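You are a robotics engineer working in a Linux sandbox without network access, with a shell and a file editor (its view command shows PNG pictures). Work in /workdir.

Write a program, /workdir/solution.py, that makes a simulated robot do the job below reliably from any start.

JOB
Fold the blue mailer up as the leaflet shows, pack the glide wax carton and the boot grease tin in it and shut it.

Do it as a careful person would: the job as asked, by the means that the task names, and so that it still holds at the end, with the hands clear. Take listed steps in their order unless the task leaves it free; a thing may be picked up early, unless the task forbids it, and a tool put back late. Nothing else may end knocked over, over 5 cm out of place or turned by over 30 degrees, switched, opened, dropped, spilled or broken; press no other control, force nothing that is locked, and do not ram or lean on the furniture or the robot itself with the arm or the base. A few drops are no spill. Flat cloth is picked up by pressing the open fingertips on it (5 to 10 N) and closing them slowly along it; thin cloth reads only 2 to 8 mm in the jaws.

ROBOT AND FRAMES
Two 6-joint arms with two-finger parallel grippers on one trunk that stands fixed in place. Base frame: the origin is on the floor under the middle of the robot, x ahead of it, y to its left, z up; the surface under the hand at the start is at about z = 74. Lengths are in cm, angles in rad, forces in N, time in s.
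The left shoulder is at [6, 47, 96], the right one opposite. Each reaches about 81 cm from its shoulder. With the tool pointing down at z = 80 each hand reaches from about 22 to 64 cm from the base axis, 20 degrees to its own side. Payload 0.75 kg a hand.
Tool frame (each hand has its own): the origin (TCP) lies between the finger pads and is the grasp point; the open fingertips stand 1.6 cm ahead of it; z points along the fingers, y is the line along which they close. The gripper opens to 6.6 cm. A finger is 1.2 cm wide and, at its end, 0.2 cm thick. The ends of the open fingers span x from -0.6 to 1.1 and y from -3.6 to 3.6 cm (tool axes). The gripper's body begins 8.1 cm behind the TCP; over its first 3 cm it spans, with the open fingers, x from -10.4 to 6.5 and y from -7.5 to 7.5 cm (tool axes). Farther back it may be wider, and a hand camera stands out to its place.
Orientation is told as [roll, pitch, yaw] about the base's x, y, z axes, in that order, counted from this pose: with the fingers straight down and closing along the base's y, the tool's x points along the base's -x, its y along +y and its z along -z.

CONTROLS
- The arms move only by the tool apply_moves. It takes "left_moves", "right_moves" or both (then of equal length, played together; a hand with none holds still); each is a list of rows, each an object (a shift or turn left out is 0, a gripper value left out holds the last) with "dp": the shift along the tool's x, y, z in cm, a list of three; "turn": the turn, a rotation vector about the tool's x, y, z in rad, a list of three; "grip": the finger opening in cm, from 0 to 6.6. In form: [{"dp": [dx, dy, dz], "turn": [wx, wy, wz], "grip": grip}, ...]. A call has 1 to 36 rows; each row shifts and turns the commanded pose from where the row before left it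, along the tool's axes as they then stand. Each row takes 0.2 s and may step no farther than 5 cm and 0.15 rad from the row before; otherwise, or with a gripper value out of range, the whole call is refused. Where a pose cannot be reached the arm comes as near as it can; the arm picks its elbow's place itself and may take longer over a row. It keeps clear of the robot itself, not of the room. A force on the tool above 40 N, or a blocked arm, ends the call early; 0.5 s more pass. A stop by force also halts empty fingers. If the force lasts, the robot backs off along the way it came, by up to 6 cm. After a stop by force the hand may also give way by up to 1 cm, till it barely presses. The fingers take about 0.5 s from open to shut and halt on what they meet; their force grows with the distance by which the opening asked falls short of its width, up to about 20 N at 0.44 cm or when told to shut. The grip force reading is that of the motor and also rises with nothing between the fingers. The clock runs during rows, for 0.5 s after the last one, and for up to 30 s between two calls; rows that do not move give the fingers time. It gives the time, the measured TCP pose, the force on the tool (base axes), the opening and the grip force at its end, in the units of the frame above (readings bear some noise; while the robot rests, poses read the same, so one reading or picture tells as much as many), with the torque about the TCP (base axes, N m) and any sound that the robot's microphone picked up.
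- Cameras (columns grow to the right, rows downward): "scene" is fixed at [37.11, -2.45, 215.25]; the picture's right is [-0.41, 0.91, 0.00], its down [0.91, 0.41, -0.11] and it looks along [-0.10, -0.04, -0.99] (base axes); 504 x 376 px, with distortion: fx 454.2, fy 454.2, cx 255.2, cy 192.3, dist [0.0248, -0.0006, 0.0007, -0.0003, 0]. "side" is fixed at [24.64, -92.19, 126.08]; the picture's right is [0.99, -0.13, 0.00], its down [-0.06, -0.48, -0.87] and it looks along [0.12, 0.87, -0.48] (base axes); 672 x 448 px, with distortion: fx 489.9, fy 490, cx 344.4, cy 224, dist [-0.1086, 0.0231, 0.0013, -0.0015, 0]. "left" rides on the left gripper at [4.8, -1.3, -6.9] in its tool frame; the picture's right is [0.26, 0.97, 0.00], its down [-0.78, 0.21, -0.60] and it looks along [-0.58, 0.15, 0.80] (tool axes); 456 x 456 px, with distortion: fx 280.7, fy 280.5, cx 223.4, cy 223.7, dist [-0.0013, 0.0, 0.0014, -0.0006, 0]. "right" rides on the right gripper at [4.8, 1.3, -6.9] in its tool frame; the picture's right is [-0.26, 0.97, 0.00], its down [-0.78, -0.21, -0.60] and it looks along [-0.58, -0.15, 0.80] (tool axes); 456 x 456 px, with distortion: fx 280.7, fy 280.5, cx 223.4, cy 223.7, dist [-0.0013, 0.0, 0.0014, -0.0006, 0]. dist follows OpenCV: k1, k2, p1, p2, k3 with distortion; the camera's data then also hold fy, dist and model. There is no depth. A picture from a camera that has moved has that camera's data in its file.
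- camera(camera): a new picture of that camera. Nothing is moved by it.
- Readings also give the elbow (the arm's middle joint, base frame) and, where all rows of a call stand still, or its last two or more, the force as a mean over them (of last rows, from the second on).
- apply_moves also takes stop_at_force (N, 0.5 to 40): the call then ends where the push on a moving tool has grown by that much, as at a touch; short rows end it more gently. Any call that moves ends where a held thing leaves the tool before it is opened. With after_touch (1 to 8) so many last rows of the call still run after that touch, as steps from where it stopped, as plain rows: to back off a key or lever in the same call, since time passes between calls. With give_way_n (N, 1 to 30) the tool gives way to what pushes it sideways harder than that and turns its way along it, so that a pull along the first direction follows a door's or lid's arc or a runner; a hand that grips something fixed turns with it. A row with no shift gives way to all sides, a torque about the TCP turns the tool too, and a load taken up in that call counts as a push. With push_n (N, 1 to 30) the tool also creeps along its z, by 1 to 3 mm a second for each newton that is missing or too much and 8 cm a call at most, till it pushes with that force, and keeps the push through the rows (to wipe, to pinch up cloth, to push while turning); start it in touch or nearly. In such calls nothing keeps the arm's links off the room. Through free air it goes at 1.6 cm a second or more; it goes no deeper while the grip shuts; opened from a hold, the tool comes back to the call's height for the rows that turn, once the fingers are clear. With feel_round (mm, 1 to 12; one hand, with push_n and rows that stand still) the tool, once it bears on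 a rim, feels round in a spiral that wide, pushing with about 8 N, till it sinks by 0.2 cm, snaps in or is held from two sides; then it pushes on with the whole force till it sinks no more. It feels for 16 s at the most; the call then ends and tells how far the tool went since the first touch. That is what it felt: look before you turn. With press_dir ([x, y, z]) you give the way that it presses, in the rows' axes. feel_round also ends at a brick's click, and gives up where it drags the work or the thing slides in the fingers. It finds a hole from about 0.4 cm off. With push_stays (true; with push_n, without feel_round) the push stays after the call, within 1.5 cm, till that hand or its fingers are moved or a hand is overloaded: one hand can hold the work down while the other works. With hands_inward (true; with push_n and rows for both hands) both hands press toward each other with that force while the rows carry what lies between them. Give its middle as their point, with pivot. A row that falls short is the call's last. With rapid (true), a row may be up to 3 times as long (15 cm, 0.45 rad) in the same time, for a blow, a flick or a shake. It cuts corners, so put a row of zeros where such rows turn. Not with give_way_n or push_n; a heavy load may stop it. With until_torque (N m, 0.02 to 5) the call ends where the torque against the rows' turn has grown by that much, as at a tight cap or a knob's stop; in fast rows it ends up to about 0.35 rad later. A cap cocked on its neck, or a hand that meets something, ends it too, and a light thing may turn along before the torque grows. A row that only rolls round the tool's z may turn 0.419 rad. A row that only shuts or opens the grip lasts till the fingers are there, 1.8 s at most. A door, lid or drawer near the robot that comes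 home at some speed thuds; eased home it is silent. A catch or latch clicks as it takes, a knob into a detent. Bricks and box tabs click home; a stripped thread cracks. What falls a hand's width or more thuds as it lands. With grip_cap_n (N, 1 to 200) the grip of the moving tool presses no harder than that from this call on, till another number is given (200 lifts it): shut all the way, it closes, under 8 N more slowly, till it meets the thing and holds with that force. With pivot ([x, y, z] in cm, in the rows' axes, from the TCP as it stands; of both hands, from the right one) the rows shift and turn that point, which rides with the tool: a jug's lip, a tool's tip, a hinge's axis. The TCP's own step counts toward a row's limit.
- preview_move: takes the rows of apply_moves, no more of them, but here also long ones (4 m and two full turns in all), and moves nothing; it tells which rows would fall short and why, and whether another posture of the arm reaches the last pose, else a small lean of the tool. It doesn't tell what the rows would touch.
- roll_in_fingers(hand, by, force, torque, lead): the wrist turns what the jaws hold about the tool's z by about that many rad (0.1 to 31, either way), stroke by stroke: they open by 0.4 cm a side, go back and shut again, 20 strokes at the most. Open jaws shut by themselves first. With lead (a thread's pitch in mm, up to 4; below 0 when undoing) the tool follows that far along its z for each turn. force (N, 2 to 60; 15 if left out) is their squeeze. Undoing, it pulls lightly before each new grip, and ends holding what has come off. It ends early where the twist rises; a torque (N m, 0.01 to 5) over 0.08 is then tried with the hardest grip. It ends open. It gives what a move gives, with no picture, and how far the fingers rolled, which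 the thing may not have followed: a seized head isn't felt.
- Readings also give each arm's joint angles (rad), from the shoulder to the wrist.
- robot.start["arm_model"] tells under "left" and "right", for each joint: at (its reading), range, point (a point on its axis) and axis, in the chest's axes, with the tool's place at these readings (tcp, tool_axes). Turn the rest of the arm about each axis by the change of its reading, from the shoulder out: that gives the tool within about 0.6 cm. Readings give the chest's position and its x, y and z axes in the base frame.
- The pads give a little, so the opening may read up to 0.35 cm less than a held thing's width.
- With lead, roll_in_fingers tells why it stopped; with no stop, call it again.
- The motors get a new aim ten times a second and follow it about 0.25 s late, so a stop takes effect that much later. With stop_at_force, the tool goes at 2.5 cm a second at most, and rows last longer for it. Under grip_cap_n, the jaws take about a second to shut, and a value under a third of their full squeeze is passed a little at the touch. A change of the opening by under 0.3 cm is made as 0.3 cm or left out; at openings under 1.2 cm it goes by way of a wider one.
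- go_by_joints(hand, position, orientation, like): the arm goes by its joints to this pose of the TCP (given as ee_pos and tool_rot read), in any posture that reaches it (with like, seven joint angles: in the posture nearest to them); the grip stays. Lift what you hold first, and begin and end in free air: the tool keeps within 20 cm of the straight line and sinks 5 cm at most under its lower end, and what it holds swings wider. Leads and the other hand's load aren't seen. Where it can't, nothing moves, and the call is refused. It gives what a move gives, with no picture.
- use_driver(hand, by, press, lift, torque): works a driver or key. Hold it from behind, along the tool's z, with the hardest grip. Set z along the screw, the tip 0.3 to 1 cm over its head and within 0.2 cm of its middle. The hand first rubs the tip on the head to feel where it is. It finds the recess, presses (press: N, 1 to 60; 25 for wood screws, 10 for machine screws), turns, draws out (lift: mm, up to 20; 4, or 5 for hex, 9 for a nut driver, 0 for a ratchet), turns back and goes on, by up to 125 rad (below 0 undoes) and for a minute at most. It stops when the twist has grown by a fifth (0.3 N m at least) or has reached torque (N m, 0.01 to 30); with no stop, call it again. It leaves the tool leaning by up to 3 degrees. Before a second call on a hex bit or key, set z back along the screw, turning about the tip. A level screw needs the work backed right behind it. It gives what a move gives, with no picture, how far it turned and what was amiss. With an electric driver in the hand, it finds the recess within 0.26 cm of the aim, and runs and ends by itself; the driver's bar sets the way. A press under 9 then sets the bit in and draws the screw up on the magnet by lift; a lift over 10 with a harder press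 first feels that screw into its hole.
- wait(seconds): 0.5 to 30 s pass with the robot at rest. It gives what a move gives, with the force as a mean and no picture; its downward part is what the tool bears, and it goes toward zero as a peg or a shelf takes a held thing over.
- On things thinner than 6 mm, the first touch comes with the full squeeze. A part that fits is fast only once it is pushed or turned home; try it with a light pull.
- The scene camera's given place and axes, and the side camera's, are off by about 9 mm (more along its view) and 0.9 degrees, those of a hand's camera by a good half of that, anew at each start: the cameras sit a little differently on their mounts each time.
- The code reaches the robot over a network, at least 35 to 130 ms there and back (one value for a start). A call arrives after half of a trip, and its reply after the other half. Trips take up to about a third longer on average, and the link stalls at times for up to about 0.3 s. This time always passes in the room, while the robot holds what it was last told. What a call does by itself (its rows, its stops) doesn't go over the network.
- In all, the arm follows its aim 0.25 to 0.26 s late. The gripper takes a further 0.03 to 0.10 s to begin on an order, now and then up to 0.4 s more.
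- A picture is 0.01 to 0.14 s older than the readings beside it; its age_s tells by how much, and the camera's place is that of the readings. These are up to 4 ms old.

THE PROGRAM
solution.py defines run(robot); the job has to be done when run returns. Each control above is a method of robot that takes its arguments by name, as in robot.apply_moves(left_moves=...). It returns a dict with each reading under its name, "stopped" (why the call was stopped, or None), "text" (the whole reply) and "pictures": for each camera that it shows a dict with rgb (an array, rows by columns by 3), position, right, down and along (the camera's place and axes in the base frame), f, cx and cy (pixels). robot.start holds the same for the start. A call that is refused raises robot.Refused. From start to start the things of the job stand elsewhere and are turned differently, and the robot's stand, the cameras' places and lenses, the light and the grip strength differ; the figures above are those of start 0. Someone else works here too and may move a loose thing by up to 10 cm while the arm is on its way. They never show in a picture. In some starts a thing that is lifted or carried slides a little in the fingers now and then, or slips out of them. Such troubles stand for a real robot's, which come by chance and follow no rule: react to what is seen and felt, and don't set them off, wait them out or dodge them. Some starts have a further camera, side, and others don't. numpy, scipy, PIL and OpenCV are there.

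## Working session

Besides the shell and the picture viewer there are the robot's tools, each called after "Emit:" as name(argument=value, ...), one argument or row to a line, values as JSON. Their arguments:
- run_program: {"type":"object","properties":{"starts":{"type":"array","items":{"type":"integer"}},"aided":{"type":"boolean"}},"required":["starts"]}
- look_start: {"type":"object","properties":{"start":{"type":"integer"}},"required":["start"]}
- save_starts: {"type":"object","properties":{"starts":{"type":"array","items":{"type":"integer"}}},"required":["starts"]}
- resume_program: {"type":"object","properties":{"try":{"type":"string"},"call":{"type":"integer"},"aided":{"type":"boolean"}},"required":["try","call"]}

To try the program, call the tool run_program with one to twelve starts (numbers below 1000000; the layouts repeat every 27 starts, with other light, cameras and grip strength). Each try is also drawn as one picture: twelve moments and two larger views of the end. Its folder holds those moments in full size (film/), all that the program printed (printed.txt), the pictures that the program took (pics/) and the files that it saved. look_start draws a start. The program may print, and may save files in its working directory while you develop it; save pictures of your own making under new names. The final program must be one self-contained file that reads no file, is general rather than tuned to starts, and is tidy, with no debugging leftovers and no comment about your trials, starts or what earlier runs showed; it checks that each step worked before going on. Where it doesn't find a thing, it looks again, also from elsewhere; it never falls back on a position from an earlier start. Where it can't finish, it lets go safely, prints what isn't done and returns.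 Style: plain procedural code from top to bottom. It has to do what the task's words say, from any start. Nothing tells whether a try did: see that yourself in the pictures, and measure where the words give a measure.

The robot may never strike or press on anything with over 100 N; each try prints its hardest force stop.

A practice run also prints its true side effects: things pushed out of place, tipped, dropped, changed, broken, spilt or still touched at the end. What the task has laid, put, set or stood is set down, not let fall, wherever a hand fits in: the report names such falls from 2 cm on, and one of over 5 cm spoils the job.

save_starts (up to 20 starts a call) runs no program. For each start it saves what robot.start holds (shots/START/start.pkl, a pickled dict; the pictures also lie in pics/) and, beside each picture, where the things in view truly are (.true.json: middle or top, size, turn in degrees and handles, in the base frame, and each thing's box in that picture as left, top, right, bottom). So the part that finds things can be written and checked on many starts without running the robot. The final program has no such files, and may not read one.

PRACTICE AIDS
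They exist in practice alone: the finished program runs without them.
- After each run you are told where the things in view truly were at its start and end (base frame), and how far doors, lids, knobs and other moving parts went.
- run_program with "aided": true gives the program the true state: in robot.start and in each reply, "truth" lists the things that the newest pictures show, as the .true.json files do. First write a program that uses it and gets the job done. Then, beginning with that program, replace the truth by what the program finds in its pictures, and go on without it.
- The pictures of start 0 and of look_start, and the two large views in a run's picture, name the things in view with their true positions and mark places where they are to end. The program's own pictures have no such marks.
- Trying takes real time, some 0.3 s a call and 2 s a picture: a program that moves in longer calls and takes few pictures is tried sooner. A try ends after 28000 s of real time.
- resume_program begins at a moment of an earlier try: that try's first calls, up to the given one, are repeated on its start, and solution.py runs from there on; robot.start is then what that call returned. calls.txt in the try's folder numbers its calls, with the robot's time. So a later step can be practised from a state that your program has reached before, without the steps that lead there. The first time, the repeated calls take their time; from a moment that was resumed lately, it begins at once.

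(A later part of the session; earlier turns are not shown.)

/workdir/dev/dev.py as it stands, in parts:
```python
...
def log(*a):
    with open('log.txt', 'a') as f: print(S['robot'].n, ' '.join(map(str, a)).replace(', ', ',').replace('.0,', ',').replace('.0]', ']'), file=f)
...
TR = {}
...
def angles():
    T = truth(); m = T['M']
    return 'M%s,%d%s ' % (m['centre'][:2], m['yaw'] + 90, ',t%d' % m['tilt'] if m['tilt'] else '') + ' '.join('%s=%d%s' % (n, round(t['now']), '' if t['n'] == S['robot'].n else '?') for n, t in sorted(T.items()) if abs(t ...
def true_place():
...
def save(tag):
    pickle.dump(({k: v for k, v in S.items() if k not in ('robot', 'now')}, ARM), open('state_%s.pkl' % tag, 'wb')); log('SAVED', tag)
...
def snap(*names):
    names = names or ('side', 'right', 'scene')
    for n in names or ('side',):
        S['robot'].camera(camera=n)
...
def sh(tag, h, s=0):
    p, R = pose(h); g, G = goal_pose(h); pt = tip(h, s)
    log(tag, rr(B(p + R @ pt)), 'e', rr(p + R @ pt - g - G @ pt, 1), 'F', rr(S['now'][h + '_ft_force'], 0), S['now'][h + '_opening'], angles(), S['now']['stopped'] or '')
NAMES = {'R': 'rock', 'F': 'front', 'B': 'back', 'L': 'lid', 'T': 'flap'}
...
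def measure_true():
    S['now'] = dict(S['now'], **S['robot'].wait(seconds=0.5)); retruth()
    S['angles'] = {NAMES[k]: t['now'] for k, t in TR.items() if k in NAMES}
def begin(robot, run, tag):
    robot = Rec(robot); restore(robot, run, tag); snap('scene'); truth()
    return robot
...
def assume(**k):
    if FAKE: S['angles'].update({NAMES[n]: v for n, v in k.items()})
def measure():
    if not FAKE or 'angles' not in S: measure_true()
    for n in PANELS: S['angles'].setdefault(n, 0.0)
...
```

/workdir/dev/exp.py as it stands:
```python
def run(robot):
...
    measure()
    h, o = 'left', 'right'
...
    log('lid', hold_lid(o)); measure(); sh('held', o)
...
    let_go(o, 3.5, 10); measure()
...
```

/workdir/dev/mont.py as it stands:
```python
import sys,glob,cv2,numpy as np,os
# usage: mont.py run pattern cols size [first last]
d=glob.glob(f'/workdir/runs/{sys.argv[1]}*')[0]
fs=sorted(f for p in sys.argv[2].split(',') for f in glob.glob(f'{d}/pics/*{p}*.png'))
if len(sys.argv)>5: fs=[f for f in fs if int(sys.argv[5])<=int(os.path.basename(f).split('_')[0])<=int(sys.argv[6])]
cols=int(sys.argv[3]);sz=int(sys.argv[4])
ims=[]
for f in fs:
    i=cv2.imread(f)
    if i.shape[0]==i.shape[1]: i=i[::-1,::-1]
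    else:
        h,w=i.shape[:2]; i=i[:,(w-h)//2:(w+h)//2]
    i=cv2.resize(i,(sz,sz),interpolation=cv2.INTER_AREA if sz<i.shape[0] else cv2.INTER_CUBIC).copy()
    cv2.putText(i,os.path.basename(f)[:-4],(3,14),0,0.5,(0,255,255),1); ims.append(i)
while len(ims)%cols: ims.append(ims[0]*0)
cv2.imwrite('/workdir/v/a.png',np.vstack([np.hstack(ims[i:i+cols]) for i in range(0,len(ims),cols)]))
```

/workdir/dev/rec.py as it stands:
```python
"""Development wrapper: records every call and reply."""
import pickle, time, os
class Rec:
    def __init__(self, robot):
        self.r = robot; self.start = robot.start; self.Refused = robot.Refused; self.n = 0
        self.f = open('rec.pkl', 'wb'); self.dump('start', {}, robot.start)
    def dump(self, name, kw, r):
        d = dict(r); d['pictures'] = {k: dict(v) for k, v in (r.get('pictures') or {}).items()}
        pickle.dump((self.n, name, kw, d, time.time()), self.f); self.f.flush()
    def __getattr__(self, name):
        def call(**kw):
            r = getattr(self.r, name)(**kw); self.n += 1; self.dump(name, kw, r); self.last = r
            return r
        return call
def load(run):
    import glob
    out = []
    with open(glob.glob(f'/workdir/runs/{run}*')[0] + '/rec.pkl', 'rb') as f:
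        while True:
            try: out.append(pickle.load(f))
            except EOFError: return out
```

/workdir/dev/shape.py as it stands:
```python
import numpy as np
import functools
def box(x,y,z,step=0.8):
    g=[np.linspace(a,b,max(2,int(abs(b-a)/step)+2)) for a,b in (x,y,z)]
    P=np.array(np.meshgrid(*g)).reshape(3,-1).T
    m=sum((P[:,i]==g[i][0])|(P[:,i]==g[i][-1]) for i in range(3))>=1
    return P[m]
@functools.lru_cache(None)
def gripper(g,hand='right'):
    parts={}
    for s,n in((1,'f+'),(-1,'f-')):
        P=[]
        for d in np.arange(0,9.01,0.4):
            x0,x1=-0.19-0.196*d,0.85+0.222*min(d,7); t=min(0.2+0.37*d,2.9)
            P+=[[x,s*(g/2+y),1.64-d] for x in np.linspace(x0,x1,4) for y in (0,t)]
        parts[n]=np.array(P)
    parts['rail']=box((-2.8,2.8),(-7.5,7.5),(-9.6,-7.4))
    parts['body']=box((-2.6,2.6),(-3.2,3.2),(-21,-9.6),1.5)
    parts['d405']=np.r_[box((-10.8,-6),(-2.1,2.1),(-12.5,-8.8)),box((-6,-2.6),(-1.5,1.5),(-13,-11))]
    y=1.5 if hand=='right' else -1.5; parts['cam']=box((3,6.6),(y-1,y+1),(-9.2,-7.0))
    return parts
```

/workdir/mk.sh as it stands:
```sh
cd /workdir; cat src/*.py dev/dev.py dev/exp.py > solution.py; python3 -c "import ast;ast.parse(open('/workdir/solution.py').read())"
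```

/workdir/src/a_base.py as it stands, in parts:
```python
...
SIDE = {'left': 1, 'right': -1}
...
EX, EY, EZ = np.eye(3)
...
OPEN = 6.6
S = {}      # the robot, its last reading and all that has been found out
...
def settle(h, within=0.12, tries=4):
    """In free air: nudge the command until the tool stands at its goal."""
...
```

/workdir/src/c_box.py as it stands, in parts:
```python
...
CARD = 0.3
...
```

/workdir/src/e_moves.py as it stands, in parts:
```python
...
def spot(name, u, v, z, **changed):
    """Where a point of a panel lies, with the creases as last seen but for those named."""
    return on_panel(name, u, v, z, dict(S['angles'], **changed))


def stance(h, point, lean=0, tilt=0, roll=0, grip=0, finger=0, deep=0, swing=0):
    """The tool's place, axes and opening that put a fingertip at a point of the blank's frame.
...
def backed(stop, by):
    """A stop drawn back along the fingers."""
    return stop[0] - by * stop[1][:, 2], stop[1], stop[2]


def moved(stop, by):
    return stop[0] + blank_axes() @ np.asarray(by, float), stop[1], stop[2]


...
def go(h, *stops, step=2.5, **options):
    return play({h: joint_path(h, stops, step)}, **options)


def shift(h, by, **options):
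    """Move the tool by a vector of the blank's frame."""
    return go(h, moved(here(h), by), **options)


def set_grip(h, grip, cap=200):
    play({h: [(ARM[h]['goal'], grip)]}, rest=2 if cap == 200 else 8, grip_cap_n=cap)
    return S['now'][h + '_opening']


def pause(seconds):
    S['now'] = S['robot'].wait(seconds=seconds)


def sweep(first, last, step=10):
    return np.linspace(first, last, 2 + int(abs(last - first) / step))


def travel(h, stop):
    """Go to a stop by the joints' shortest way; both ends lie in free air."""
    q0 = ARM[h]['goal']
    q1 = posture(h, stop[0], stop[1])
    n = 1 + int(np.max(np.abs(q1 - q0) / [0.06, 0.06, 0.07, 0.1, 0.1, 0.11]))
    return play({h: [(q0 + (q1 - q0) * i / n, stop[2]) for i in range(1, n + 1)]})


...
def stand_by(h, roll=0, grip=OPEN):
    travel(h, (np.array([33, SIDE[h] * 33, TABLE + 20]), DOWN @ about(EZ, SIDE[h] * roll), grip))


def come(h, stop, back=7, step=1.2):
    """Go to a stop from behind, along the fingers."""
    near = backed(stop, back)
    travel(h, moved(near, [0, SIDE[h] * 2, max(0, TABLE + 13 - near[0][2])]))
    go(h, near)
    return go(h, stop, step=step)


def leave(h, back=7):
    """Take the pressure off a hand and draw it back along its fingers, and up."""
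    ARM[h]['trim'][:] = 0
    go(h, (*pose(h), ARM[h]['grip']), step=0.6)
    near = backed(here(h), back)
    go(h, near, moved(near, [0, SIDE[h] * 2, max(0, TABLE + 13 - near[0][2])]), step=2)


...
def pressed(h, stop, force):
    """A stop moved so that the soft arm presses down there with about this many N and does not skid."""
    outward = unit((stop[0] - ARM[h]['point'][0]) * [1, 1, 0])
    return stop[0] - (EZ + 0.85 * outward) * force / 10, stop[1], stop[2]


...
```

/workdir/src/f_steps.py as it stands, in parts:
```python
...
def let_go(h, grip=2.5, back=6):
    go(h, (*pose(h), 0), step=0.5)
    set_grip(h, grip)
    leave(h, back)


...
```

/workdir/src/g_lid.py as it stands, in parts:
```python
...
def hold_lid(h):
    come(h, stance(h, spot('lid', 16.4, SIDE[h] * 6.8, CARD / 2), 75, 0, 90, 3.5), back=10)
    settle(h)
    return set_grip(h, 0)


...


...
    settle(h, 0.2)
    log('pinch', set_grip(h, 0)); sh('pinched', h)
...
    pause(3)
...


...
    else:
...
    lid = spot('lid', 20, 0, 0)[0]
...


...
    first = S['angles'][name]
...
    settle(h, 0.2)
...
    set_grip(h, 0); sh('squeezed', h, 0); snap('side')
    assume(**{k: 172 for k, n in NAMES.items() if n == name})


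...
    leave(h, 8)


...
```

View /workdir/v/a.png

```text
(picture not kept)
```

```bash
cd /workdir && python3 - <<'E'
s=open('src/g_lid.py').read()
i=s.index("def folding(")
s=s[:i]+'''def on_flap(h, angle, grip=0):
    return stance(h, spot('flap', 26.9, SIDE[h] * 5.2, CARD / 2, flap=angle), 82, angle, -90, grip)


def bend_flap(h):
    come(h, on_flap(h, S['angles']['flap'], 4), back=7)
    settle(h, 0.2)
    log('pinch', set_grip(h, 0)); sh('pinched', h)
    go(h, *[on_flap(h, a) for a in sweep(5, 60)], step=0.4); sh('60', h); snap('side')
    go(h, *[on_flap(h, a) for a in sweep(65, 135)], step=0.5); sh('135', h); snap('side')
    pause(3)
    go(h, *[on_flap(h, a) for a in sweep(130, 76)], step=0.8); assume(T=76); sh('back', h)
    let_go(h, 2.5, 6)


def folding(h, name, angle, off=0.0):
    """The hand's front finger on the back of the lid's flap or wing, the other one clear behind the lid."""
    if name == 'flap':
        tip = spot(name, 27.1, SIDE[h] * 4, -off, flap=angle) + 0.5 * EZ
    else:
        tip = spot(name, 17.9, SIDE[h] * 12.4, -off - np.interp(angle, [0, 60], [0.6, 0]), **{name: angle})
    lid = spot('lid', 20, 0, 0)[0]
    return stance(h, tip, 75, 0, 90, np.clip(lid + np.interp(angle, [130, 170], [0.9, 0.1]) - tip[0], 1.5, OPEN), -1)


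def squeeze_on_lid(h, name):
    first = S['angles'][name]
    come(h, folding(h, name, first, 1.3), back=8)
    settle(h, 0.2)
    go(h, *[folding(h, name, a) for a in sweep(first, 168, 5)], step=0.5); sh('flat', h, 0)
    set_grip(h, 0); sh('squeezed', h, 0); snap('side')
    assume(**{k: 172 for k, n in NAMES.items() if n == name})


def ease_off(h, name):
    go(h, *[folding(h, name, a) for a in sweep(165, 95, 5)], step=0.6)
    assume(**{k: 103 for k, n in NAMES.items() if n == name})
    leave(h, 8)


def on_corner(h, lid, grip=0, flap=110, back=0):
    """The fingers astride the corner between the lid and its folded flap."""
    tips = spot('lid', 19.9, 0, 0, lid=lid), spot('flap', 25.9, 0, 0, lid=lid, flap=flap)
    return backed(stance(h, np.mean(tips, 0), 12, lid - 90 + flap / 2, 90, grip), back)


def shut_lid(h):
    first = S['angles']['lid']
    travel(h, moved(on_corner(h, first, OPEN), [0, SIDE[h] * 16, 7]))
    go(h, moved(on_corner(h, first, OPEN), [0, 0, 7]), on_corner(h, first, OPEN, back=3), on_corner(h, first, OPEN), step=1.2)
    settle(h, 0.2)
    log('corner', set_grip(h, 0, 6)); sh('corner', h); snap('side')
    for lo, hi in ((first, 25), (30, 50), (55, 70)):
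        go(h, *[pressed(h, on_corner(h, a), 5) for a in sweep(lo, hi, 4)], step=0.4); sh('lid%d' % hi, h); snap('side')
    assume(L=70)

    def on_lid(a, tilt, grip):
        return stance(h, spot('lid', 19.9, 0, 0, lid=a), 12, tilt, 90, grip, 1)
    width = S['now'][h + '_opening']
    go(h, pressed(h, on_lid(70, 35, width + 0.3), 5), pressed(h, on_lid(72, 0, 5), 5), step=0.4, grip_cap_n=200); sh('rolled', h); snap('side')
    go(h, *[pressed(h, on_lid(a, 0, 5), 5) for a in sweep(75, 90, 4)], step=0.3); sh('90', h); snap('side')
    for force in (10, 16, 22):
        go(h, pressed(h, on_lid(90, 0, 5), force), step=0.3); sh('press', h)
    pause(3)
    leave(h)
'''
open('src/g_lid.py','w').write(s)
open('dev/exp.py','w').write('''def run(robot):
    begin(robot, '044', 'packed')
    measure()
    h, o = 'left', 'right'
    stand_by(o, 90); stand_by(h, -90)
    log('lid', hold_lid(o)); measure(); sh('held', o)
    bend_flap(h); snap('scene'); measure(); sh('bent', h); save('bent')
    squeeze_on_lid(h, 'flap'); pause(25); ease_off(h, 'flap'); snap('side', 'scene'); measure(); sh('flap', h); save('flap')
    squeeze_on_lid(h, h + ' wing'); pause(5)
    let_go(o, 3.5, 10); measure()
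    squeeze_on_lid(o, o + ' wing'); pause(10)
    ease_off(h, h + ' wing'); stand_by(h, 90); ease_off(o, o + ' wing'); stand_by(o); snap('side', 'scene'); measure(); sh('wings', h); save('wings')
    shut_lid(h); stand_by(h); snap('side', 'scene'); measure(); sh('shut', h); pause(30); snap('scene'); measure(); sh('later', h)
''')
E
./mk.sh; python3 dev/fake.py 044 53; grep -n "" runs/044*/calls.txt | sed -n 385,392p
```

```text
14   near lrail/left wing=0.6
17   near lrail/left wing=0.7
23 SAVED bent
26   near lrail/left wing=-0.6 lcam/left wing=0.5
27   near lrail/left wing=-0.6 lcam/left wing=0.5
30   near lrail/left wing=-0.5 lcam/left wing=0.7
35 SAVED flap
38   near lrail/left wing=-0.8 lcam/left wing=0.5
40   near lrail/left wing=-0.8 lcam/left wing=0.5
50   near rrail/right wing=-0.7 rcam/right wing=0.6
52   near rrail/right wing=-0.7 rcam/right wing=0.6
65 SAVED wings

385:385 784.0 s apply_moves
386:386 786.6 s apply_moves
387:387 788.9 s apply_moves
388:388 789.0 s camera
389:389 790.0 s wait
390:390 793.7 s apply_moves
391:391 797.4 s apply_moves
392:392 801.7 s apply_movesTraceback (most recent call last):
  File "/workdir/dev/fake.py", line 35, in <module>
    try: G['run'](Fake(r))
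         ~~~~~~~~^^^^^^^^^
  File "/workdir/solution.py", line 1082, in run
    shut_lid(h); stand_by(h); snap('side', 'scene'); measure(); sh('shut', h); pause(30); snap('scene'); measure(); sh('later', h)
    ~~~~~~~~^^^
  File "/workdir/solution.py", line 929, in shut_lid
    go(h, moved(on_corner(h, first, OPEN), [0, 0, 7]), on_corner(h, first, OPEN, back=3), on_corner(h, first, OPEN), step=1.2)
    ~~^^^^^^^^^^^^^^^^^^^^^^^^^^^^^^^^^^^^^^^^^^^^^^^^^^^^^^^^^^^^^^^^^^^^^^^^^^^^^^^^^^^^^^^^^^^^^^^^^^^^^^^^^^^^^^^^^^^^^^^^
  File "/workdir/solution.py", line 499, in go
    return play({h: joint_path(h, stops, step)}, **options)
                    ~~~~~~~~~~^^^^^^^^^^^^^^^^
  File "/workdir/solution.py", line 150, in joint_path
    raise Trouble('the %s hand cannot reach %s' % (h, np.round(p1, 1)) + str(np.round(q, 2)))
Trouble: the left hand cannot reach [40.   0.7 97.8][ 0.72  0.98  0.41  0.55  2.01 -0.6 ]
```

```bash
cd /workdir && python3 - <<'E'
s=open('src/g_lid.py').read()
s=s.replace("np.mean(tips, 0), 12, lid","np.mean(tips, 0), np.interp(lid, [0, 45], [30, 5]), lid").replace("lid=a), 12, tilt","lid=a), 5, tilt")
s=s.replace("spot('lid', 19.9, 0, 0, lid=lid), spot('flap', 25.9, 0, 0,","spot('lid', 19.9, SIDE[h] * 2, 0, lid=lid), spot('flap', 25.9, SIDE[h] * 2, 0,").replace("spot('lid', 19.9, 0, 0, lid=a)","spot('lid', 19.9, SIDE[h] * 2, 0, lid=a)")
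s=s.replace("moved(on_corner(h, first, OPEN), [0, SIDE[h] * 16, 7])","moved(on_corner(h, first, OPEN), [0, SIDE[h] * 16, 6])").replace("moved(on_corner(h, first, OPEN), [0, 0, 7]), on_corner(h, first, OPEN, back=3)","moved(on_corner(h, first, OPEN), [1, SIDE[h] * 2, 5.5]), on_corner(h, first, OPEN, back=3)")
open('src/g_lid.py','w').write(s)
E
./mk.sh; python3 dev/fake.py 044 53 | tail -8
```

```text
35 SAVED flap
38   near lrail/left wing=-0.8 lcam/left wing=0.5
40   near lrail/left wing=-0.8 lcam/left wing=0.5
50   near rrail/right wing=-0.7 rcam/right wing=0.6
52   near rrail/right wing=-0.7 rcam/right wing=0.6
65 SAVED wings

dry run ok
```

Emit:
resume_program(
  try="044_start13",
  call=389,
  aided=true,
)

```text
start 13: the program ran to its end; ended at 1066 s after 111 calls; force stops 1, the hardest at 40 N; side effects: coach mailer left side is still touched; picture: runs/045_start13/film.png
truly, at the start (base frame, cm): blue mailer middle [36.8, 0.3, 74.1], turned -91.0 degrees; glide wax carton middle [48.6, 25.7, 74.9], turned -35.0 degrees; blue mailer inside top [37.2, 0.2, 74.3], turned -91.0 degrees; boot grease tin middle [44.0, -35.3, 74.9], turned -97.0 degrees; blue mailer right wall top middle [36.5, -15.7, 74.1], turned to 0.0 degrees (shut 90.0, open 0.0); blue mailer right outer wall middle [36.6, -12.2, 74.1], turned to -0.0 degrees (shut 90.0, open 0.0); blue mailer right inner wall middle [36.5, -19.2, 74.1], turned to 0.0 degrees (shut 90.0, open 0.0); blue mailer right back ear middle [45.3, -11.4, 74.1], turned to 0.0 degrees (shut 90.0, open 0.0); blue mailer right front ear middle [27.9, -11.1, 74.1], turned to -0.0 degrees (shut 90.0, open 0.0); blue mailer left outer wall middle [37.0, 12.7, 74.1], turned to -0.0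 degrees (shut 90.0, open 0.0); blue mailer left front ear middle [28.3, 11.9, 74.1], turned to -0.0 degrees (shut 90.0, open 0.0); blue mailer right lid wing middle [54.1, -10.6, 74.1], turned to 0.0 degrees (shut 90.0, open 0.0); blue mailer left wall top middle [37.1, 16.2, 74.1], turned to 0.0 degrees (shut 90.0, open 0.0); blue mailer back wall middle [45.6, 0.1, 74.1], turned to -0.0 degrees (shut 90.0, open 0.0); blue mailer left inner wall middle [37.2, 19.7, 74.1], turned to 0.0 degrees (shut 90.0, open 0.0); blue mailer front wall middle [28.0, 0.4, 74.1], turned to 0.0 degrees (shut 90.0, open 0.0)
truly, at the end (base frame, cm): blue mailer middle [25.7, -2.1, 74.2], turned -73.0 degrees; boot grease tin middle [26.1, -4.9, 75.2], turned -81.0 degrees; blue mailer right lid wing middle [30.2, -11.7, 84.2], turned to -13.2 degrees (shut 90.0, open 0.0); blue mailer right wall top middle [28.3, -10.8, 80.4], turned to 90.8 degrees (shut 90.0, open 0.0); blue mailer right outer wall middle [28.4, -11.1, 77.3], turned to 89.6 degrees (shut 90.0, open 0.0); blue mailer left lid wing middle [24.0, 8.3, 84.1], turned to -10.6 degrees (shut 90.0, open 0.0); blue mailer left wall top middle [23.1, 6.5, 80.4], turned to 94.8 degrees (shut 90.0, open 0.0); blue mailer tuck flap middle [21.6, -3.4, 84.5], turned to 103.9 degrees (shut 90.0, open 0.0); blue mailer left outer wall middle [23.0, 6.8, 77.3], turned to 89.6 degrees (shut 90.0, open 0.0); blue mailer lid middle [26.8, -1.8, 83.8], turned to 52.2 degrees (shut 90.0, open 0.0); blue mailer front wall middle [20.3, -3.8, 77.3], turned to 89.5 degrees (shut 90.0, open 0.0); blue mailer back wall middle [31.1, -0.5, 77.3], turned to 90.8 degrees (shut 90.0, open 0.0)
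truly, parts that move: blue mailer right wall top turns from 90 (shut) to 0 (open) degrees: 0 at the start, 0 to 90.9 on the way, 90.8 at the end; blue mailer right outer wall turns from 90 (shut) to 0 (open) degrees: -0 at the start, -0 to 89.6 on the way, 89.6 at the end; blue mailer right inner wall turns from 90 (shut) to 0 (open) degrees: 0 at the start, 0 to 99.1 on the way, 94.7 at the end; blue mailer right back ear turns from 90 (shut) to 0 (open) degrees: 0 at the start, 0 to 89.5 on the way, 89.5 at the end; blue mailer right front ear turns from 90 (shut) to 0 (open) degrees: -0 at the start, -0 to 89.5 on the way, 89.5 at the end; blue mailer left outer wall turns from 90 (shut) to 0 (open) degrees: -0 at the start, -0 to 89.6 on the way, 89.6 at the end; blue mailer left front ear turns from 90 (shut) to 0 (open) degrees: -0 at the start, -0 to -0 on the way, -0 at the end; blue mailer right lid wing turns from 90 (shut) to 0 (open) degrees: 0 at the start, -27.8 to 1.5 on the way, -13.2 at the end
```

```bash
cd /workdir; cat runs/045*/log.txt | sed -E 's/ (lbe|rbe|lfe|rfe|low|row)=[0-9]+\??//g'; python3 dev/mont.py 045 side,scene 5 300
```

```text
6   near rcam/table=-1.1
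7   near rcam/table=-3.7 rrail/table=0.1
8   STOP stopped in row 9 (right hand): the force on the tool passed its limit at 40 N (the readings are from after the stop); the commanded pose is now the measured one []
8   near rcam/table=-0.5
9 lid 0.0
10 held [21.22,-10.34,4.22] e [0.4,0.1,0.4] F [3,1,-5] 0.0 M[34.8,1],1 B=90 F=89? liw=99? llw=1 lwt=80 riw=99 rwt=80 
18 pinch 0.17
18 pinched [5.83,5.3,21.46] e [-0,0.1,0.1] F [1,1,4] 0.17 M[34.8,1],1 B=90 F=89? liw=99 llw=1 lwt=80 riw=99 rwt=80 
19   note None ['heard: click,click']
19 60 [2.13,5.19,19.49] e [-0.3,-0,0.1] F [2,-2,5] 0.2 M[37.2,0.8],0,t1 B=91 F=89 L=12 T=43 liw=99 llw=1 lwt=80 riw=99? rwt=80 
20   near lrail/left wing=0.6
21 135 [2.85,4.99,14.97] e [-0.1,-0.2,0.3] F [-4,2,6] 0.17 M[37.5,0.6],-1,t2 B=91 F=89 L=12 T=119 liw=99 llw=1 lwt=80 riw=99 rwt=80 
23   near lrail/left wing=0.7
24 back [1.89,5.26,18.38] e [-0.1,0.1,-0] F [2,-2,-2] 0.17 M[36,0.9],0 B=91 F=89 L=6 T=68 liw=99 llw=1 lwt=80 riw=99 rwt=80 
30 bent [-0.3,13.38,19.29] e [0.1,0,0.6] F [4,-3,-7] 2.48 M[36,0.9],0 B=91 F=89 L=1 T=68 liw=99 llw=1 lwt=80 riw=99 rwt=80 
30 SAVED bent
35   near lrail/left wing=-0.7 lcam/left wing=0.5
36 flat [5.06,3.73,14.89] e [0.1,-0.3,1.1] F [-6,3,7] 1.4 M[36,0.8],0 B=90 F=89 L=1 T=161 liw=99 llw=1 lwt=80 riw=99 rwt=80 
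36   near lrail/left wing=-0.7 lcam/left wing=0.5
37 squeezed [5.1,3.77,14.83] e [0.1,-0.2,1] F [-7,3,7] 0.6 M[36,0.8],0 B=90 F=89 L=3 T=172 liw=99 llw=1 lwt=80 riw=99 rwt=80 
39   near lrail/left wing=-0.7
45 flap [3.27,13.84,20.68] e [-0.1,0.1,0.7] F [8,-4,-6] 5.17 M[36.1,0.9],0 B=90 F=89? T=104 liw=99 llw=1 lwt=80 riw=99 rwt=80 
45 SAVED flap
49   near lrail/left wing=-0.8 lcam/left wing=0.5
51 flat [5.37,4.1,12.44] e [0,-0,0] F [-6,5,3] 1.43 M[33.4,-1.1],15 B=90 F=90 L=2 T=104 liw=99 llw=1 lwt=80 riw=99 rwt=80 
51   near lrail/left wing=-0.8 lcam/left wing=0.5
52 squeezed [5.41,4.08,12.45] e [0.1,-0,0] F [-6,4,4] 0.0 M[33.4,-1.1],15 B=90 F=90 L=2 T=104 liw=99 llw=1 lwt=80 riw=99 rwt=80 
54   near rcam/table=-0.2
55   near rcam/table=0.5
64   near rrail/right wing=-0.8 rcam/right wing=0.6
66 flat [5.38,-4.06,12.46] e [0.2,0.1,0.1] F [-7,-5,4] 1.4 M[30.5,-0.2],0 B=91 F=90? L=2 T=104 liw=99 llw=1 lwt=80 riw=99 rlw=2 rwt=80 
66   near rrail/right wing=-0.8 rcam/right wing=0.6
67 squeezed [5.41,-4.07,12.43] e [0.3,0.1,0] F [-7,-4,3] 0.0 M[30.5,-0.2],0 B=91 F=90? L=2 T=104 liw=99 llw=1 lwt=80 riw=99 rlw=1 rwt=80 
69   near lrail/left wing=-1.8 lcam/left wing=-0.6
73   near rrail/right wing=-0.8
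80 wings [15.74,32.48,19.42] e [0.4,-0.4,1.1] F [2,-1,-2] 6.6 M[27,-2.2],15 B=91? F=90 L=2 T=104 liw=99 llw=2 lwt=80 riw=99 rlw=2 rwt=80 
80 SAVED wings
87 corner 1.68
87 corner [4.07,1.7,15.6] e [0.2,-0.2,0.2] F [-2,4,1] 1.68 M[25.7,-2.7],17,t1 B=91 F=90 L=-3 T=149 liw=99 llw=2 lwt=80 riw=99 rlw=2 rwt=80 
89 lid25 [1.31,2.02,14.66] e [1,-0.1,1.2] F [-4,10,8] 1.4 M[25.9,-2.4],18 B=91 F=90 L=17 T=157 liw=99 llw=2 lwt=80 riw=99 rlw=2 rwt=80 
91 lid50 [-2.59,1.84,11.62] e [-0.2,-0.6,1] F [-0,-6,12] 1.68 M[25.9,-2.4],18 B=91 F=90 L=50 T=153 liw=94 llw=-9 lwt=86 riw=95 rlw=-10 rwt=85 
92   near lrail/plate=0.3
93 lid70 [-3.97,1.88,8.43] e [-0.4,-0.6,0.8] F [-1,9,8] 1.8 M[25.9,-2.3],18 B=91 F=90 L=73 T=150 liw=85 llw=-15 lwt=94 riw=95? rlw=-19 rwt=90 
94   near lrail/flap=0.3 lrail/plate=0.5
95 rolled [-3.94,2.09,9.08] e [0.6,-0.1,0.6] F [1,0,-2] 4.88 M[25.7,-2.2],17 B=91 F=90 L=68 T=104 liw=85 llw=-10 lwt=95 riw=95? rlw=-16 rwt=91 
96   near lrail/flap=-1.8
97 90 [-4.35,2.11,7.58] e [0.6,-0.1,1.6] F [3,-5,7] 4.85 M[25.7,-2.2],17 B=91 F=90 L=82 T=103 liw=85 llw=-21 lwt=95 riw=95? rlw=-25 rwt=91 
98   near lrail/flap=-1.7
99 press [-4.48,2.62,7.22] e [0.5,-0.1,1.7] F [6,-13,1] 4.85 M[25.7,-2.2],17 B=91 F=90 L=85 T=103 liw=85 llw=-23 lwt=95 riw=95? rlw=-27 rwt=91 
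99   near lrail/flap=-0.9
100 press [-4.59,2.74,7.11] e [0.5,-0.5,2.2] F [6,-13,1] 4.85 M[25.7,-2.2],17 B=91 F=90 L=86 T=103 liw=85 llw=-24 lwt=95 riw=95? rlw=-28 rwt=91 
100   near lrail/flap=-0.4
101   STOP None ["e arm can: row 3 (row 3: the arm would meet the robot's body; short by 0.3 cm and 0.0 rad)"]
101 press [-4.59,2.78,7.15] e [-0,0,-0] F [6,-13,1] 4.88 M[25.7,-2.2],17 B=91 F=90 L=86 T=103 liw=85 llw=-24 lwt=95 riw=95? rlw=-28 rwt=91 
102   near lrail/flap=-1.0
108 shut [16.81,32.1,18.94] e [-0.4,-0,0.6] F [8,-5,-2] 6.6 M[25.7,-2.2],17 B=91 F=90 L=52 T=104 liw=85? llw=-11 lwt=95 riw=95? rlw=-13 rwt=91 
111 later [16.68,32.18,19.01] e [-0.6,0.1,0.7] F [3,-1,-1] 6.6 M[25.7,-2.1],17 B=91 F=90 L=52 T=104 liw=85? llw=-11 lwt=95 riw=95? rlw=-13 rwt=91 
```

View /workdir/v/a.png

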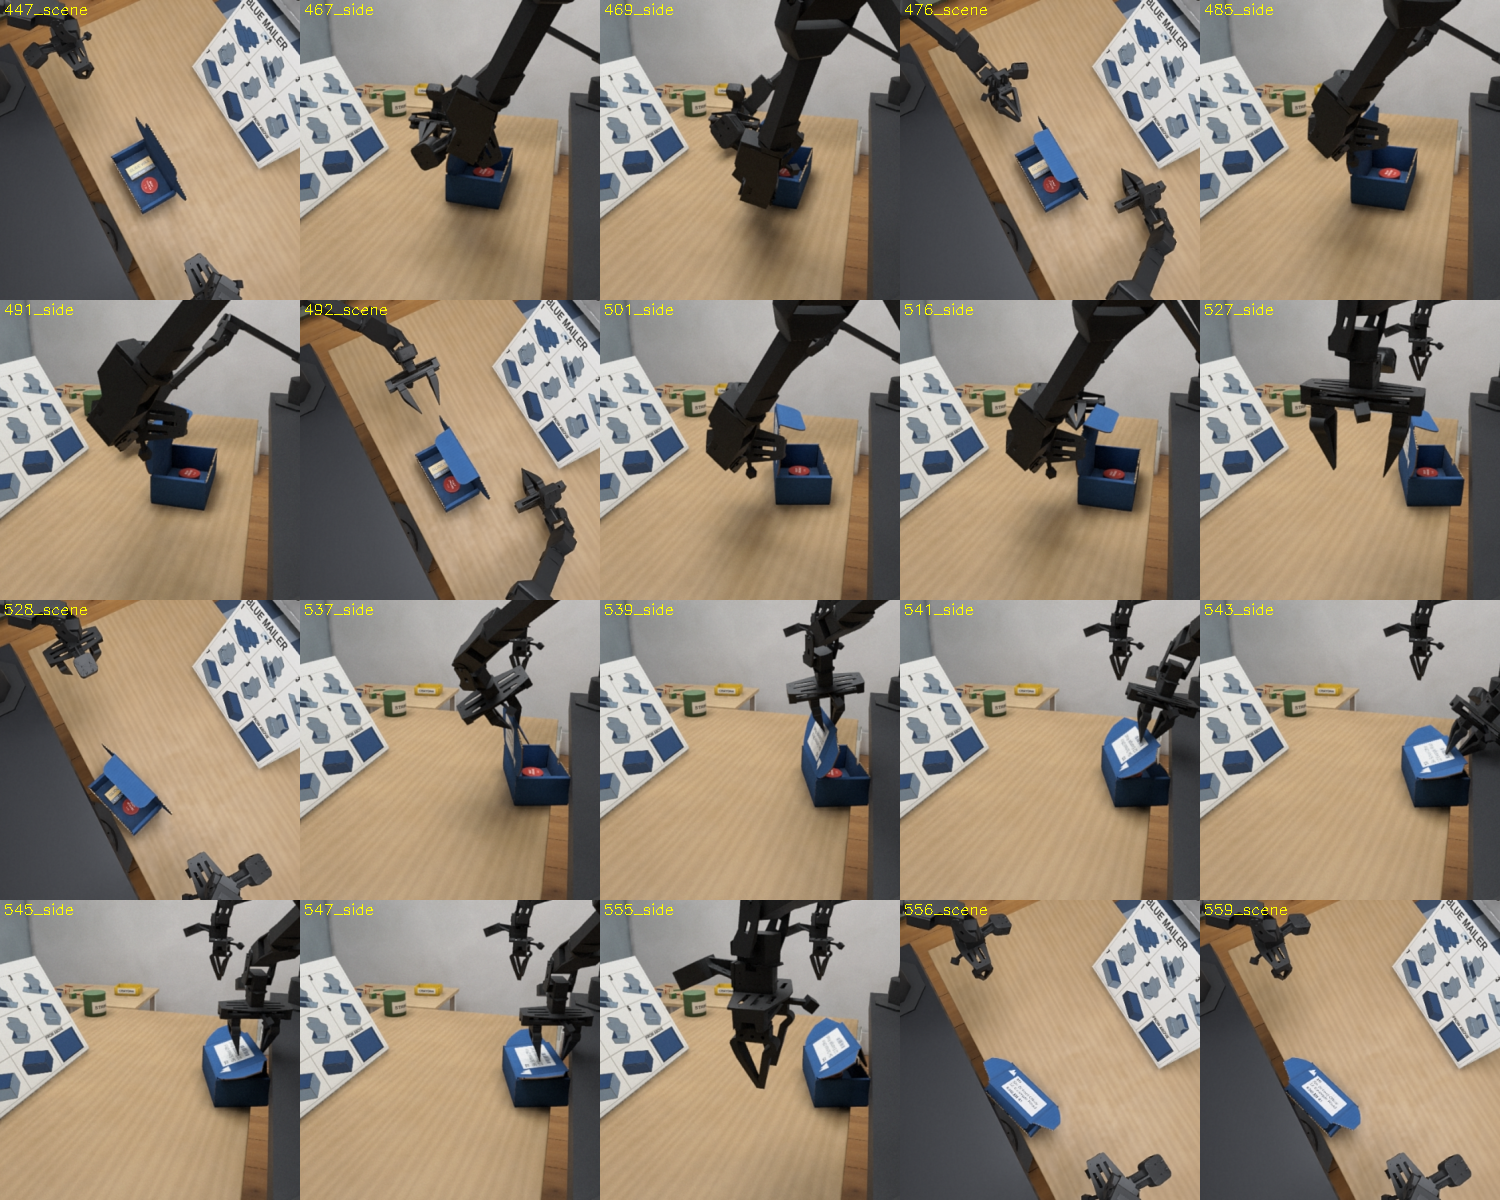

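```bash
cd /workdir && python3 - <<'E'
s=open('dev/dev.py').read()
s=s.replace("    S['angles'] = {NAMES[k]: t['now'] for k, t in TR.items() if k in NAMES}","    S.setdefault('angles', {}).update({NAMES[k]: t['now'] for k, t in TR.items() if k in NAMES and t['n'] >= S['robot'].n - 1})")
s=s.replace("for n, t in sorted(T.items()) if abs(t.get('now', 0)) > 0.9)","for n, t in sorted(T.items()) if abs(t.get('now', 0)) > 0.9 and n not in QUIET)")
s=s.replace("TR = {}","TR = {}; QUIET = set()")
open('dev/dev.py','w').write(s)
open('dev/exp.py','w').write('''def run(robot):
    begin(robot, '045', 'flap'); QUIET.update('lbe rbe lfe rfe low row'.split())
    S['angles'].update(back=90, front=90)
    measure()
    h, o = 'left', 'right'
    shift(o, [0, -8, 8]); stand_by(o, 90)
    log('lid', hold_lid(o)); measure(); sh('held', o)
    squeeze_on_lid(h, h + ' wing'); pause(5)
    let_go(o, 3.5, 10); measure()
    squeeze_on_lid(o, o + ' wing'); pause(10)
    ease_off(h, h + ' wing'); stand_by(h, 90); ease_off(o, o + ' wing'); stand_by(o); snap('side', 'scene'); measure(); sh('wings', h); save('wings')
    shut_lid(h); stand_by(h); snap('side', 'scene'); measure(); sh('shut', h); pause(30); snap('scene'); measure(); sh('later', h)
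''')
E
./mk.sh; python3 dev/fake.py 045 45 | tail -12; grep -n "" runs/045*/calls.txt | sed -n 432,436p
```

```text
10   near lrail/left wing=-0.8 lcam/left wing=0.5
12   near lrail/left wing=-0.8 lcam/left wing=0.5
22   near rrail/right wing=-0.7 rcam/right wing=0.6
24   near rrail/right wing=-0.7 rcam/right wing=0.6
37 SAVED wings

dry run ok
432:432 902.0 s camera
433:433 902.1 s camera
434:434 903.2 s wait
435:435 904.9 s apply_moves
436:436 905.6 s apply_moves
```

Emit:
resume_program(
  try="045_start13",
  call=434,
  aided=true,
)

```text
start 13: the program ran to its end; ended at 1083 s after 77 calls; force stops 1, the hardest at 40 N; side effects: none; picture: runs/046_start13/film.png
truly, at the start (base frame, cm): blue mailer middle [36.8, 0.3, 74.1], turned -91.0 degrees; glide wax carton middle [48.6, 25.7, 74.9], turned -35.0 degrees; blue mailer inside top [37.2, 0.2, 74.3], turned -91.0 degrees; boot grease tin middle [44.0, -35.3, 74.9], turned -97.0 degrees; blue mailer right wall top middle [36.5, -15.7, 74.1], turned to 0.0 degrees (shut 90.0, open 0.0); blue mailer right outer wall middle [36.6, -12.2, 74.1], turned to -0.0 degrees (shut 90.0, open 0.0); blue mailer right inner wall middle [36.5, -19.2, 74.1], turned to 0.0 degrees (shut 90.0, open 0.0); blue mailer right back ear middle [45.3, -11.4, 74.1], turned to 0.0 degrees (shut 90.0, open 0.0); blue mailer right front ear middle [27.9, -11.1, 74.1], turned to -0.0 degrees (shut 90.0, open 0.0); blue mailer left outer wall middle [37.0, 12.7, 74.1], turned to -0.0 degrees (shut 90.0, open 0.0); blue mailer left front ear middle [28.3, 11.9, 74.1], turned to -0.0 degrees (shut 90.0, open 0.0); blue mailer right lid wing middle [54.1, -10.6, 74.1], turned to 0.0 degrees (shut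 90.0, open 0.0); blue mailer left wall top middle [37.1, 16.2, 74.1], turned to 0.0 degrees (shut 90.0, open 0.0); blue mailer back wall middle [45.6, 0.1, 74.1], turned to -0.0 degrees (shut 90.0, open 0.0); blue mailer left inner wall middle [37.2, 19.7, 74.1], turned to 0.0 degrees (shut 90.0, open 0.0); blue mailer front wall middle [28.0, 0.4, 74.1], turned to 0.0 degrees (shut 90.0, open 0.0)
truly, at the end (base frame, cm): blue mailer middle [35.8, 1.5, 74.1], turned -87.0 degrees; blue mailer left wall top middle [35.4, 10.5, 80.5], turned to 80.4 degrees (shut 90.0, open 0.0); blue mailer left lid wing middle [35.0, 9.2, 80.7], turned to 103.2 degrees (shut 90.0, open 0.0); blue mailer left outer wall middle [35.4, 10.9, 77.3], turned to 89.6 degrees (shut 90.0, open 0.0); blue mailer right wall top middle [36.3, -7.5, 80.5], turned to 80.1 degrees (shut 90.0, open 0.0); blue mailer right outer wall middle [36.3, -7.8, 77.3], turned to 89.6 degrees (shut 90.0, open 0.0); blue mailer right inner wall middle [36.3, -7.1, 77.5], turned to 99.1 degrees (shut 90.0, open 0.0); blue mailer lid middle [36.4, 1.5, 82.7], turned to 64.1 degrees (shut 90.0, open 0.0); blue mailer tuck flap middle [30.9, 1.3, 82.3], turned to 104.9 degrees (shut 90.0, open 0.0); blue mailer front wall middle [30.2, 1.2, 77.3], turned to 89.4 degrees (shut 90.0, open 0.0); blue mailer back wall middle [41.4, 1.8, 77.3], turned to 91.2 degrees (shut 90.0, open 0.0)
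truly, parts that move: blue mailer right wall top turns from 90 (shut) to 0 (open) degrees: 0 at the start, 0 to 80.1 on the way, 80.1 at the end; blue mailer right outer wall turns from 90 (shut) to 0 (open) degrees: -0 at the start, -0 to 89.6 on the way, 89.6 at the end; blue mailer right inner wall turns from 90 (shut) to 0 (open) degrees: 0 at the start, 0 to 99.1 on the way, 99.1 at the end; blue mailer right back ear turns from 90 (shut) to 0 (open) degrees: 0 at the start, 0 to 89.5 on the way, 89.5 at the end; blue mailer right front ear turns from 90 (shut) to 0 (open) degrees: -0 at the start, -0 to -0 on the way, -0 at the end; blue mailer left outer wall turns from 90 (shut) to 0 (open) degrees: -0 at the start, -0 to 89.6 on the way, 89.6 at the end; blue mailer left front ear turns from 90 (shut) to 0 (open) degrees: -0 at the start, -0 to -0 on the way, -0 at the end; blue mailer right lid wing turns from 90 (shut) to 0 (open) degrees: 0 at the start, 0 to 172 on the way, 103.2 at the end
```

```bash
cd /workdir; cat runs/046*/log.txt; python3 dev/mont.py 046 side,scene 5 300
```

```text
10 lid 0.17
11 held [5.7,-6.85,10.75] e [-0.1,-0.1,-0.2] F [-3,-2,4] 0.17 M[35.9,0.8],0 B=90 F=90 T=104 liw=99? llw=1 lwt=80 riw=99 rwt=80 
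15   near lrail/left wing=-0.8 lcam/left wing=0.5
17 flat [5.41,4.07,12.64] e [0.1,-0,0.2] F [-9,6,4] 1.45 M[36.1,0.7],1 B=90 F=90? T=104 liw=99 llw=165 lwt=80 riw=99 rwt=80 
17   near lrail/left wing=-0.8 lcam/left wing=0.5
18 squeezed [5.48,4.15,12.53] e [0.2,0,0.1] F [-6,4,5] 0.72 M[35.9,0.7],1 B=90 F=90? T=104 liw=99 llw=172 lwt=80 riw=99 rwt=80 
32   near rrail/right wing=-0.6 rcam/right wing=0.6
34 flat [5.84,-4.03,13.34] e [0.5,0.1,0.9] F [-8,-5,3] 1.45 M[36.3,0.6],3 B=90 F=90 T=104 liw=99 llw=172 lwt=80 riw=99 rlw=167 rwt=80 
34   near rrail/right wing=-0.6 rcam/right wing=0.6
35 squeezed [5.93,-4.05,13.4] e [0.6,0.1,1] F [-4,-4,4] 0.75 M[36.3,0.6],3 B=90 F=90 T=104 liw=99 llw=172 lwt=80 riw=99 rlw=172 rwt=80 
41   near rrail/right wing=-0.6
48 wings [-1.95,32.89,19.59] e [0.4,-0,1.2] F [2,0,-2] 6.55 M[36.7,0.9],2 B=90 F=90 T=104 liw=99 llw=103 lwt=80 riw=99 rlw=104 rwt=80 
48 SAVED wings
53 corner 3.62
53 corner [4.45,1.86,15.54] e [0.1,-0.1,0.1] F [-2,1,2] 3.62 M[36.6,0.9],2 B=90 F=90 L=1 T=115 liw=99 llw=103 lwt=80 riw=99 rlw=104 rwt=80 
55 lid25 [0.56,1.99,14.15] e [0.2,-0.3,0.6] F [9,-11,4] 3.48 M[36.6,1],2 B=91 F=90 L=24 T=115 liw=99 llw=103 lwt=80 riw=99 rlw=104 rwt=80 
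57 lid50 [-2.15,1.89,11.06] e [0.2,-0.4,0.4] F [4,-9,1] 3.4 M[36.7,1],2 B=91? F=90 L=51 T=115 liw=99 llw=103 lwt=80 riw=99 rlw=104 rwt=80 
59 lid70 [-3.35,1.88,7.75] e [0.2,-0.5,0] F [-1,-0,6] 3.25 M[36.7,1],2 B=91? F=90 L=74 T=115 liw=99 llw=103 lwt=80 riw=99 rlw=103 rwt=80 
60   near lrail/flap=0.5
61 rolled [-4,1.96,8.75] e [0.6,-0.4,0.2] F [-5,9,3] 4.97 M[36.2,1.1],3 B=91? F=89 L=73 T=104 liw=99 llw=103 lwt=80 riw=99 rlw=103 rwt=80 
62   near lrail/flap=-1.7
63 90 [-4.48,2.14,6.48] e [0.5,-0.2,0.4] F [0,0,10] 4.95 M[36.1,1.3],3 B=91? F=89 L=92 T=100 liw=99 llw=103 lwt=80 riw=99 rlw=103 rwt=80 
64   near lrail/flap=-1.5
65 press [-4.46,2.13,6.45] e [0.8,-0.6,0.9] F [7,-10,5] 4.97 M[36.1,1.2],3 B=91 F=89 L=92 T=100 liw=99 llw=103? lwt=80 riw=99 rlw=103 rwt=80 
65   near lrail/flap=-0.8 lrail/left wing=0.3
66 press [-4.52,2.16,6.42] e [1,-1,1.4] F [8,-11,8] 5.0 M[36.1,1.3],3 B=91 F=89 L=92 T=100 liw=99 llw=103? lwt=80 riw=99 rlw=103 rwt=80 
66   near lrail/flap=-0.3 lrail/left wing=-0.1
67 press [-4.62,2.39,6.38] e [1.1,-1.2,2] F [8,-13,10] 5.0 M[35.9,1.4],3 B=91 F=89 L=92 T=100 liw=99 llw=103? lwt=80 riw=99 rlw=103 rwt=80 
68   near lrail/flap=-1.8 lrail/left wing=0.0
69   near lrail/flap=0.2
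74 shut [-1.05,32.02,18.84] e [0.2,0,0.5] F [8,-5,-2] 6.55 M[35.8,1.5],3 B=91 F=89 L=64 T=105 liw=99? llw=103 lwt=80 riw=99 rlw=103? rwt=80 
77 later [-1.14,32.19,18.92] e [0.1,0.2,0.6] F [2,-2,-1] 6.55 M[35.8,1.5],3 B=91 F=89 L=64 T=105 liw=99? llw=103 lwt=80 riw=99 rlw=103? rwt=80 
```

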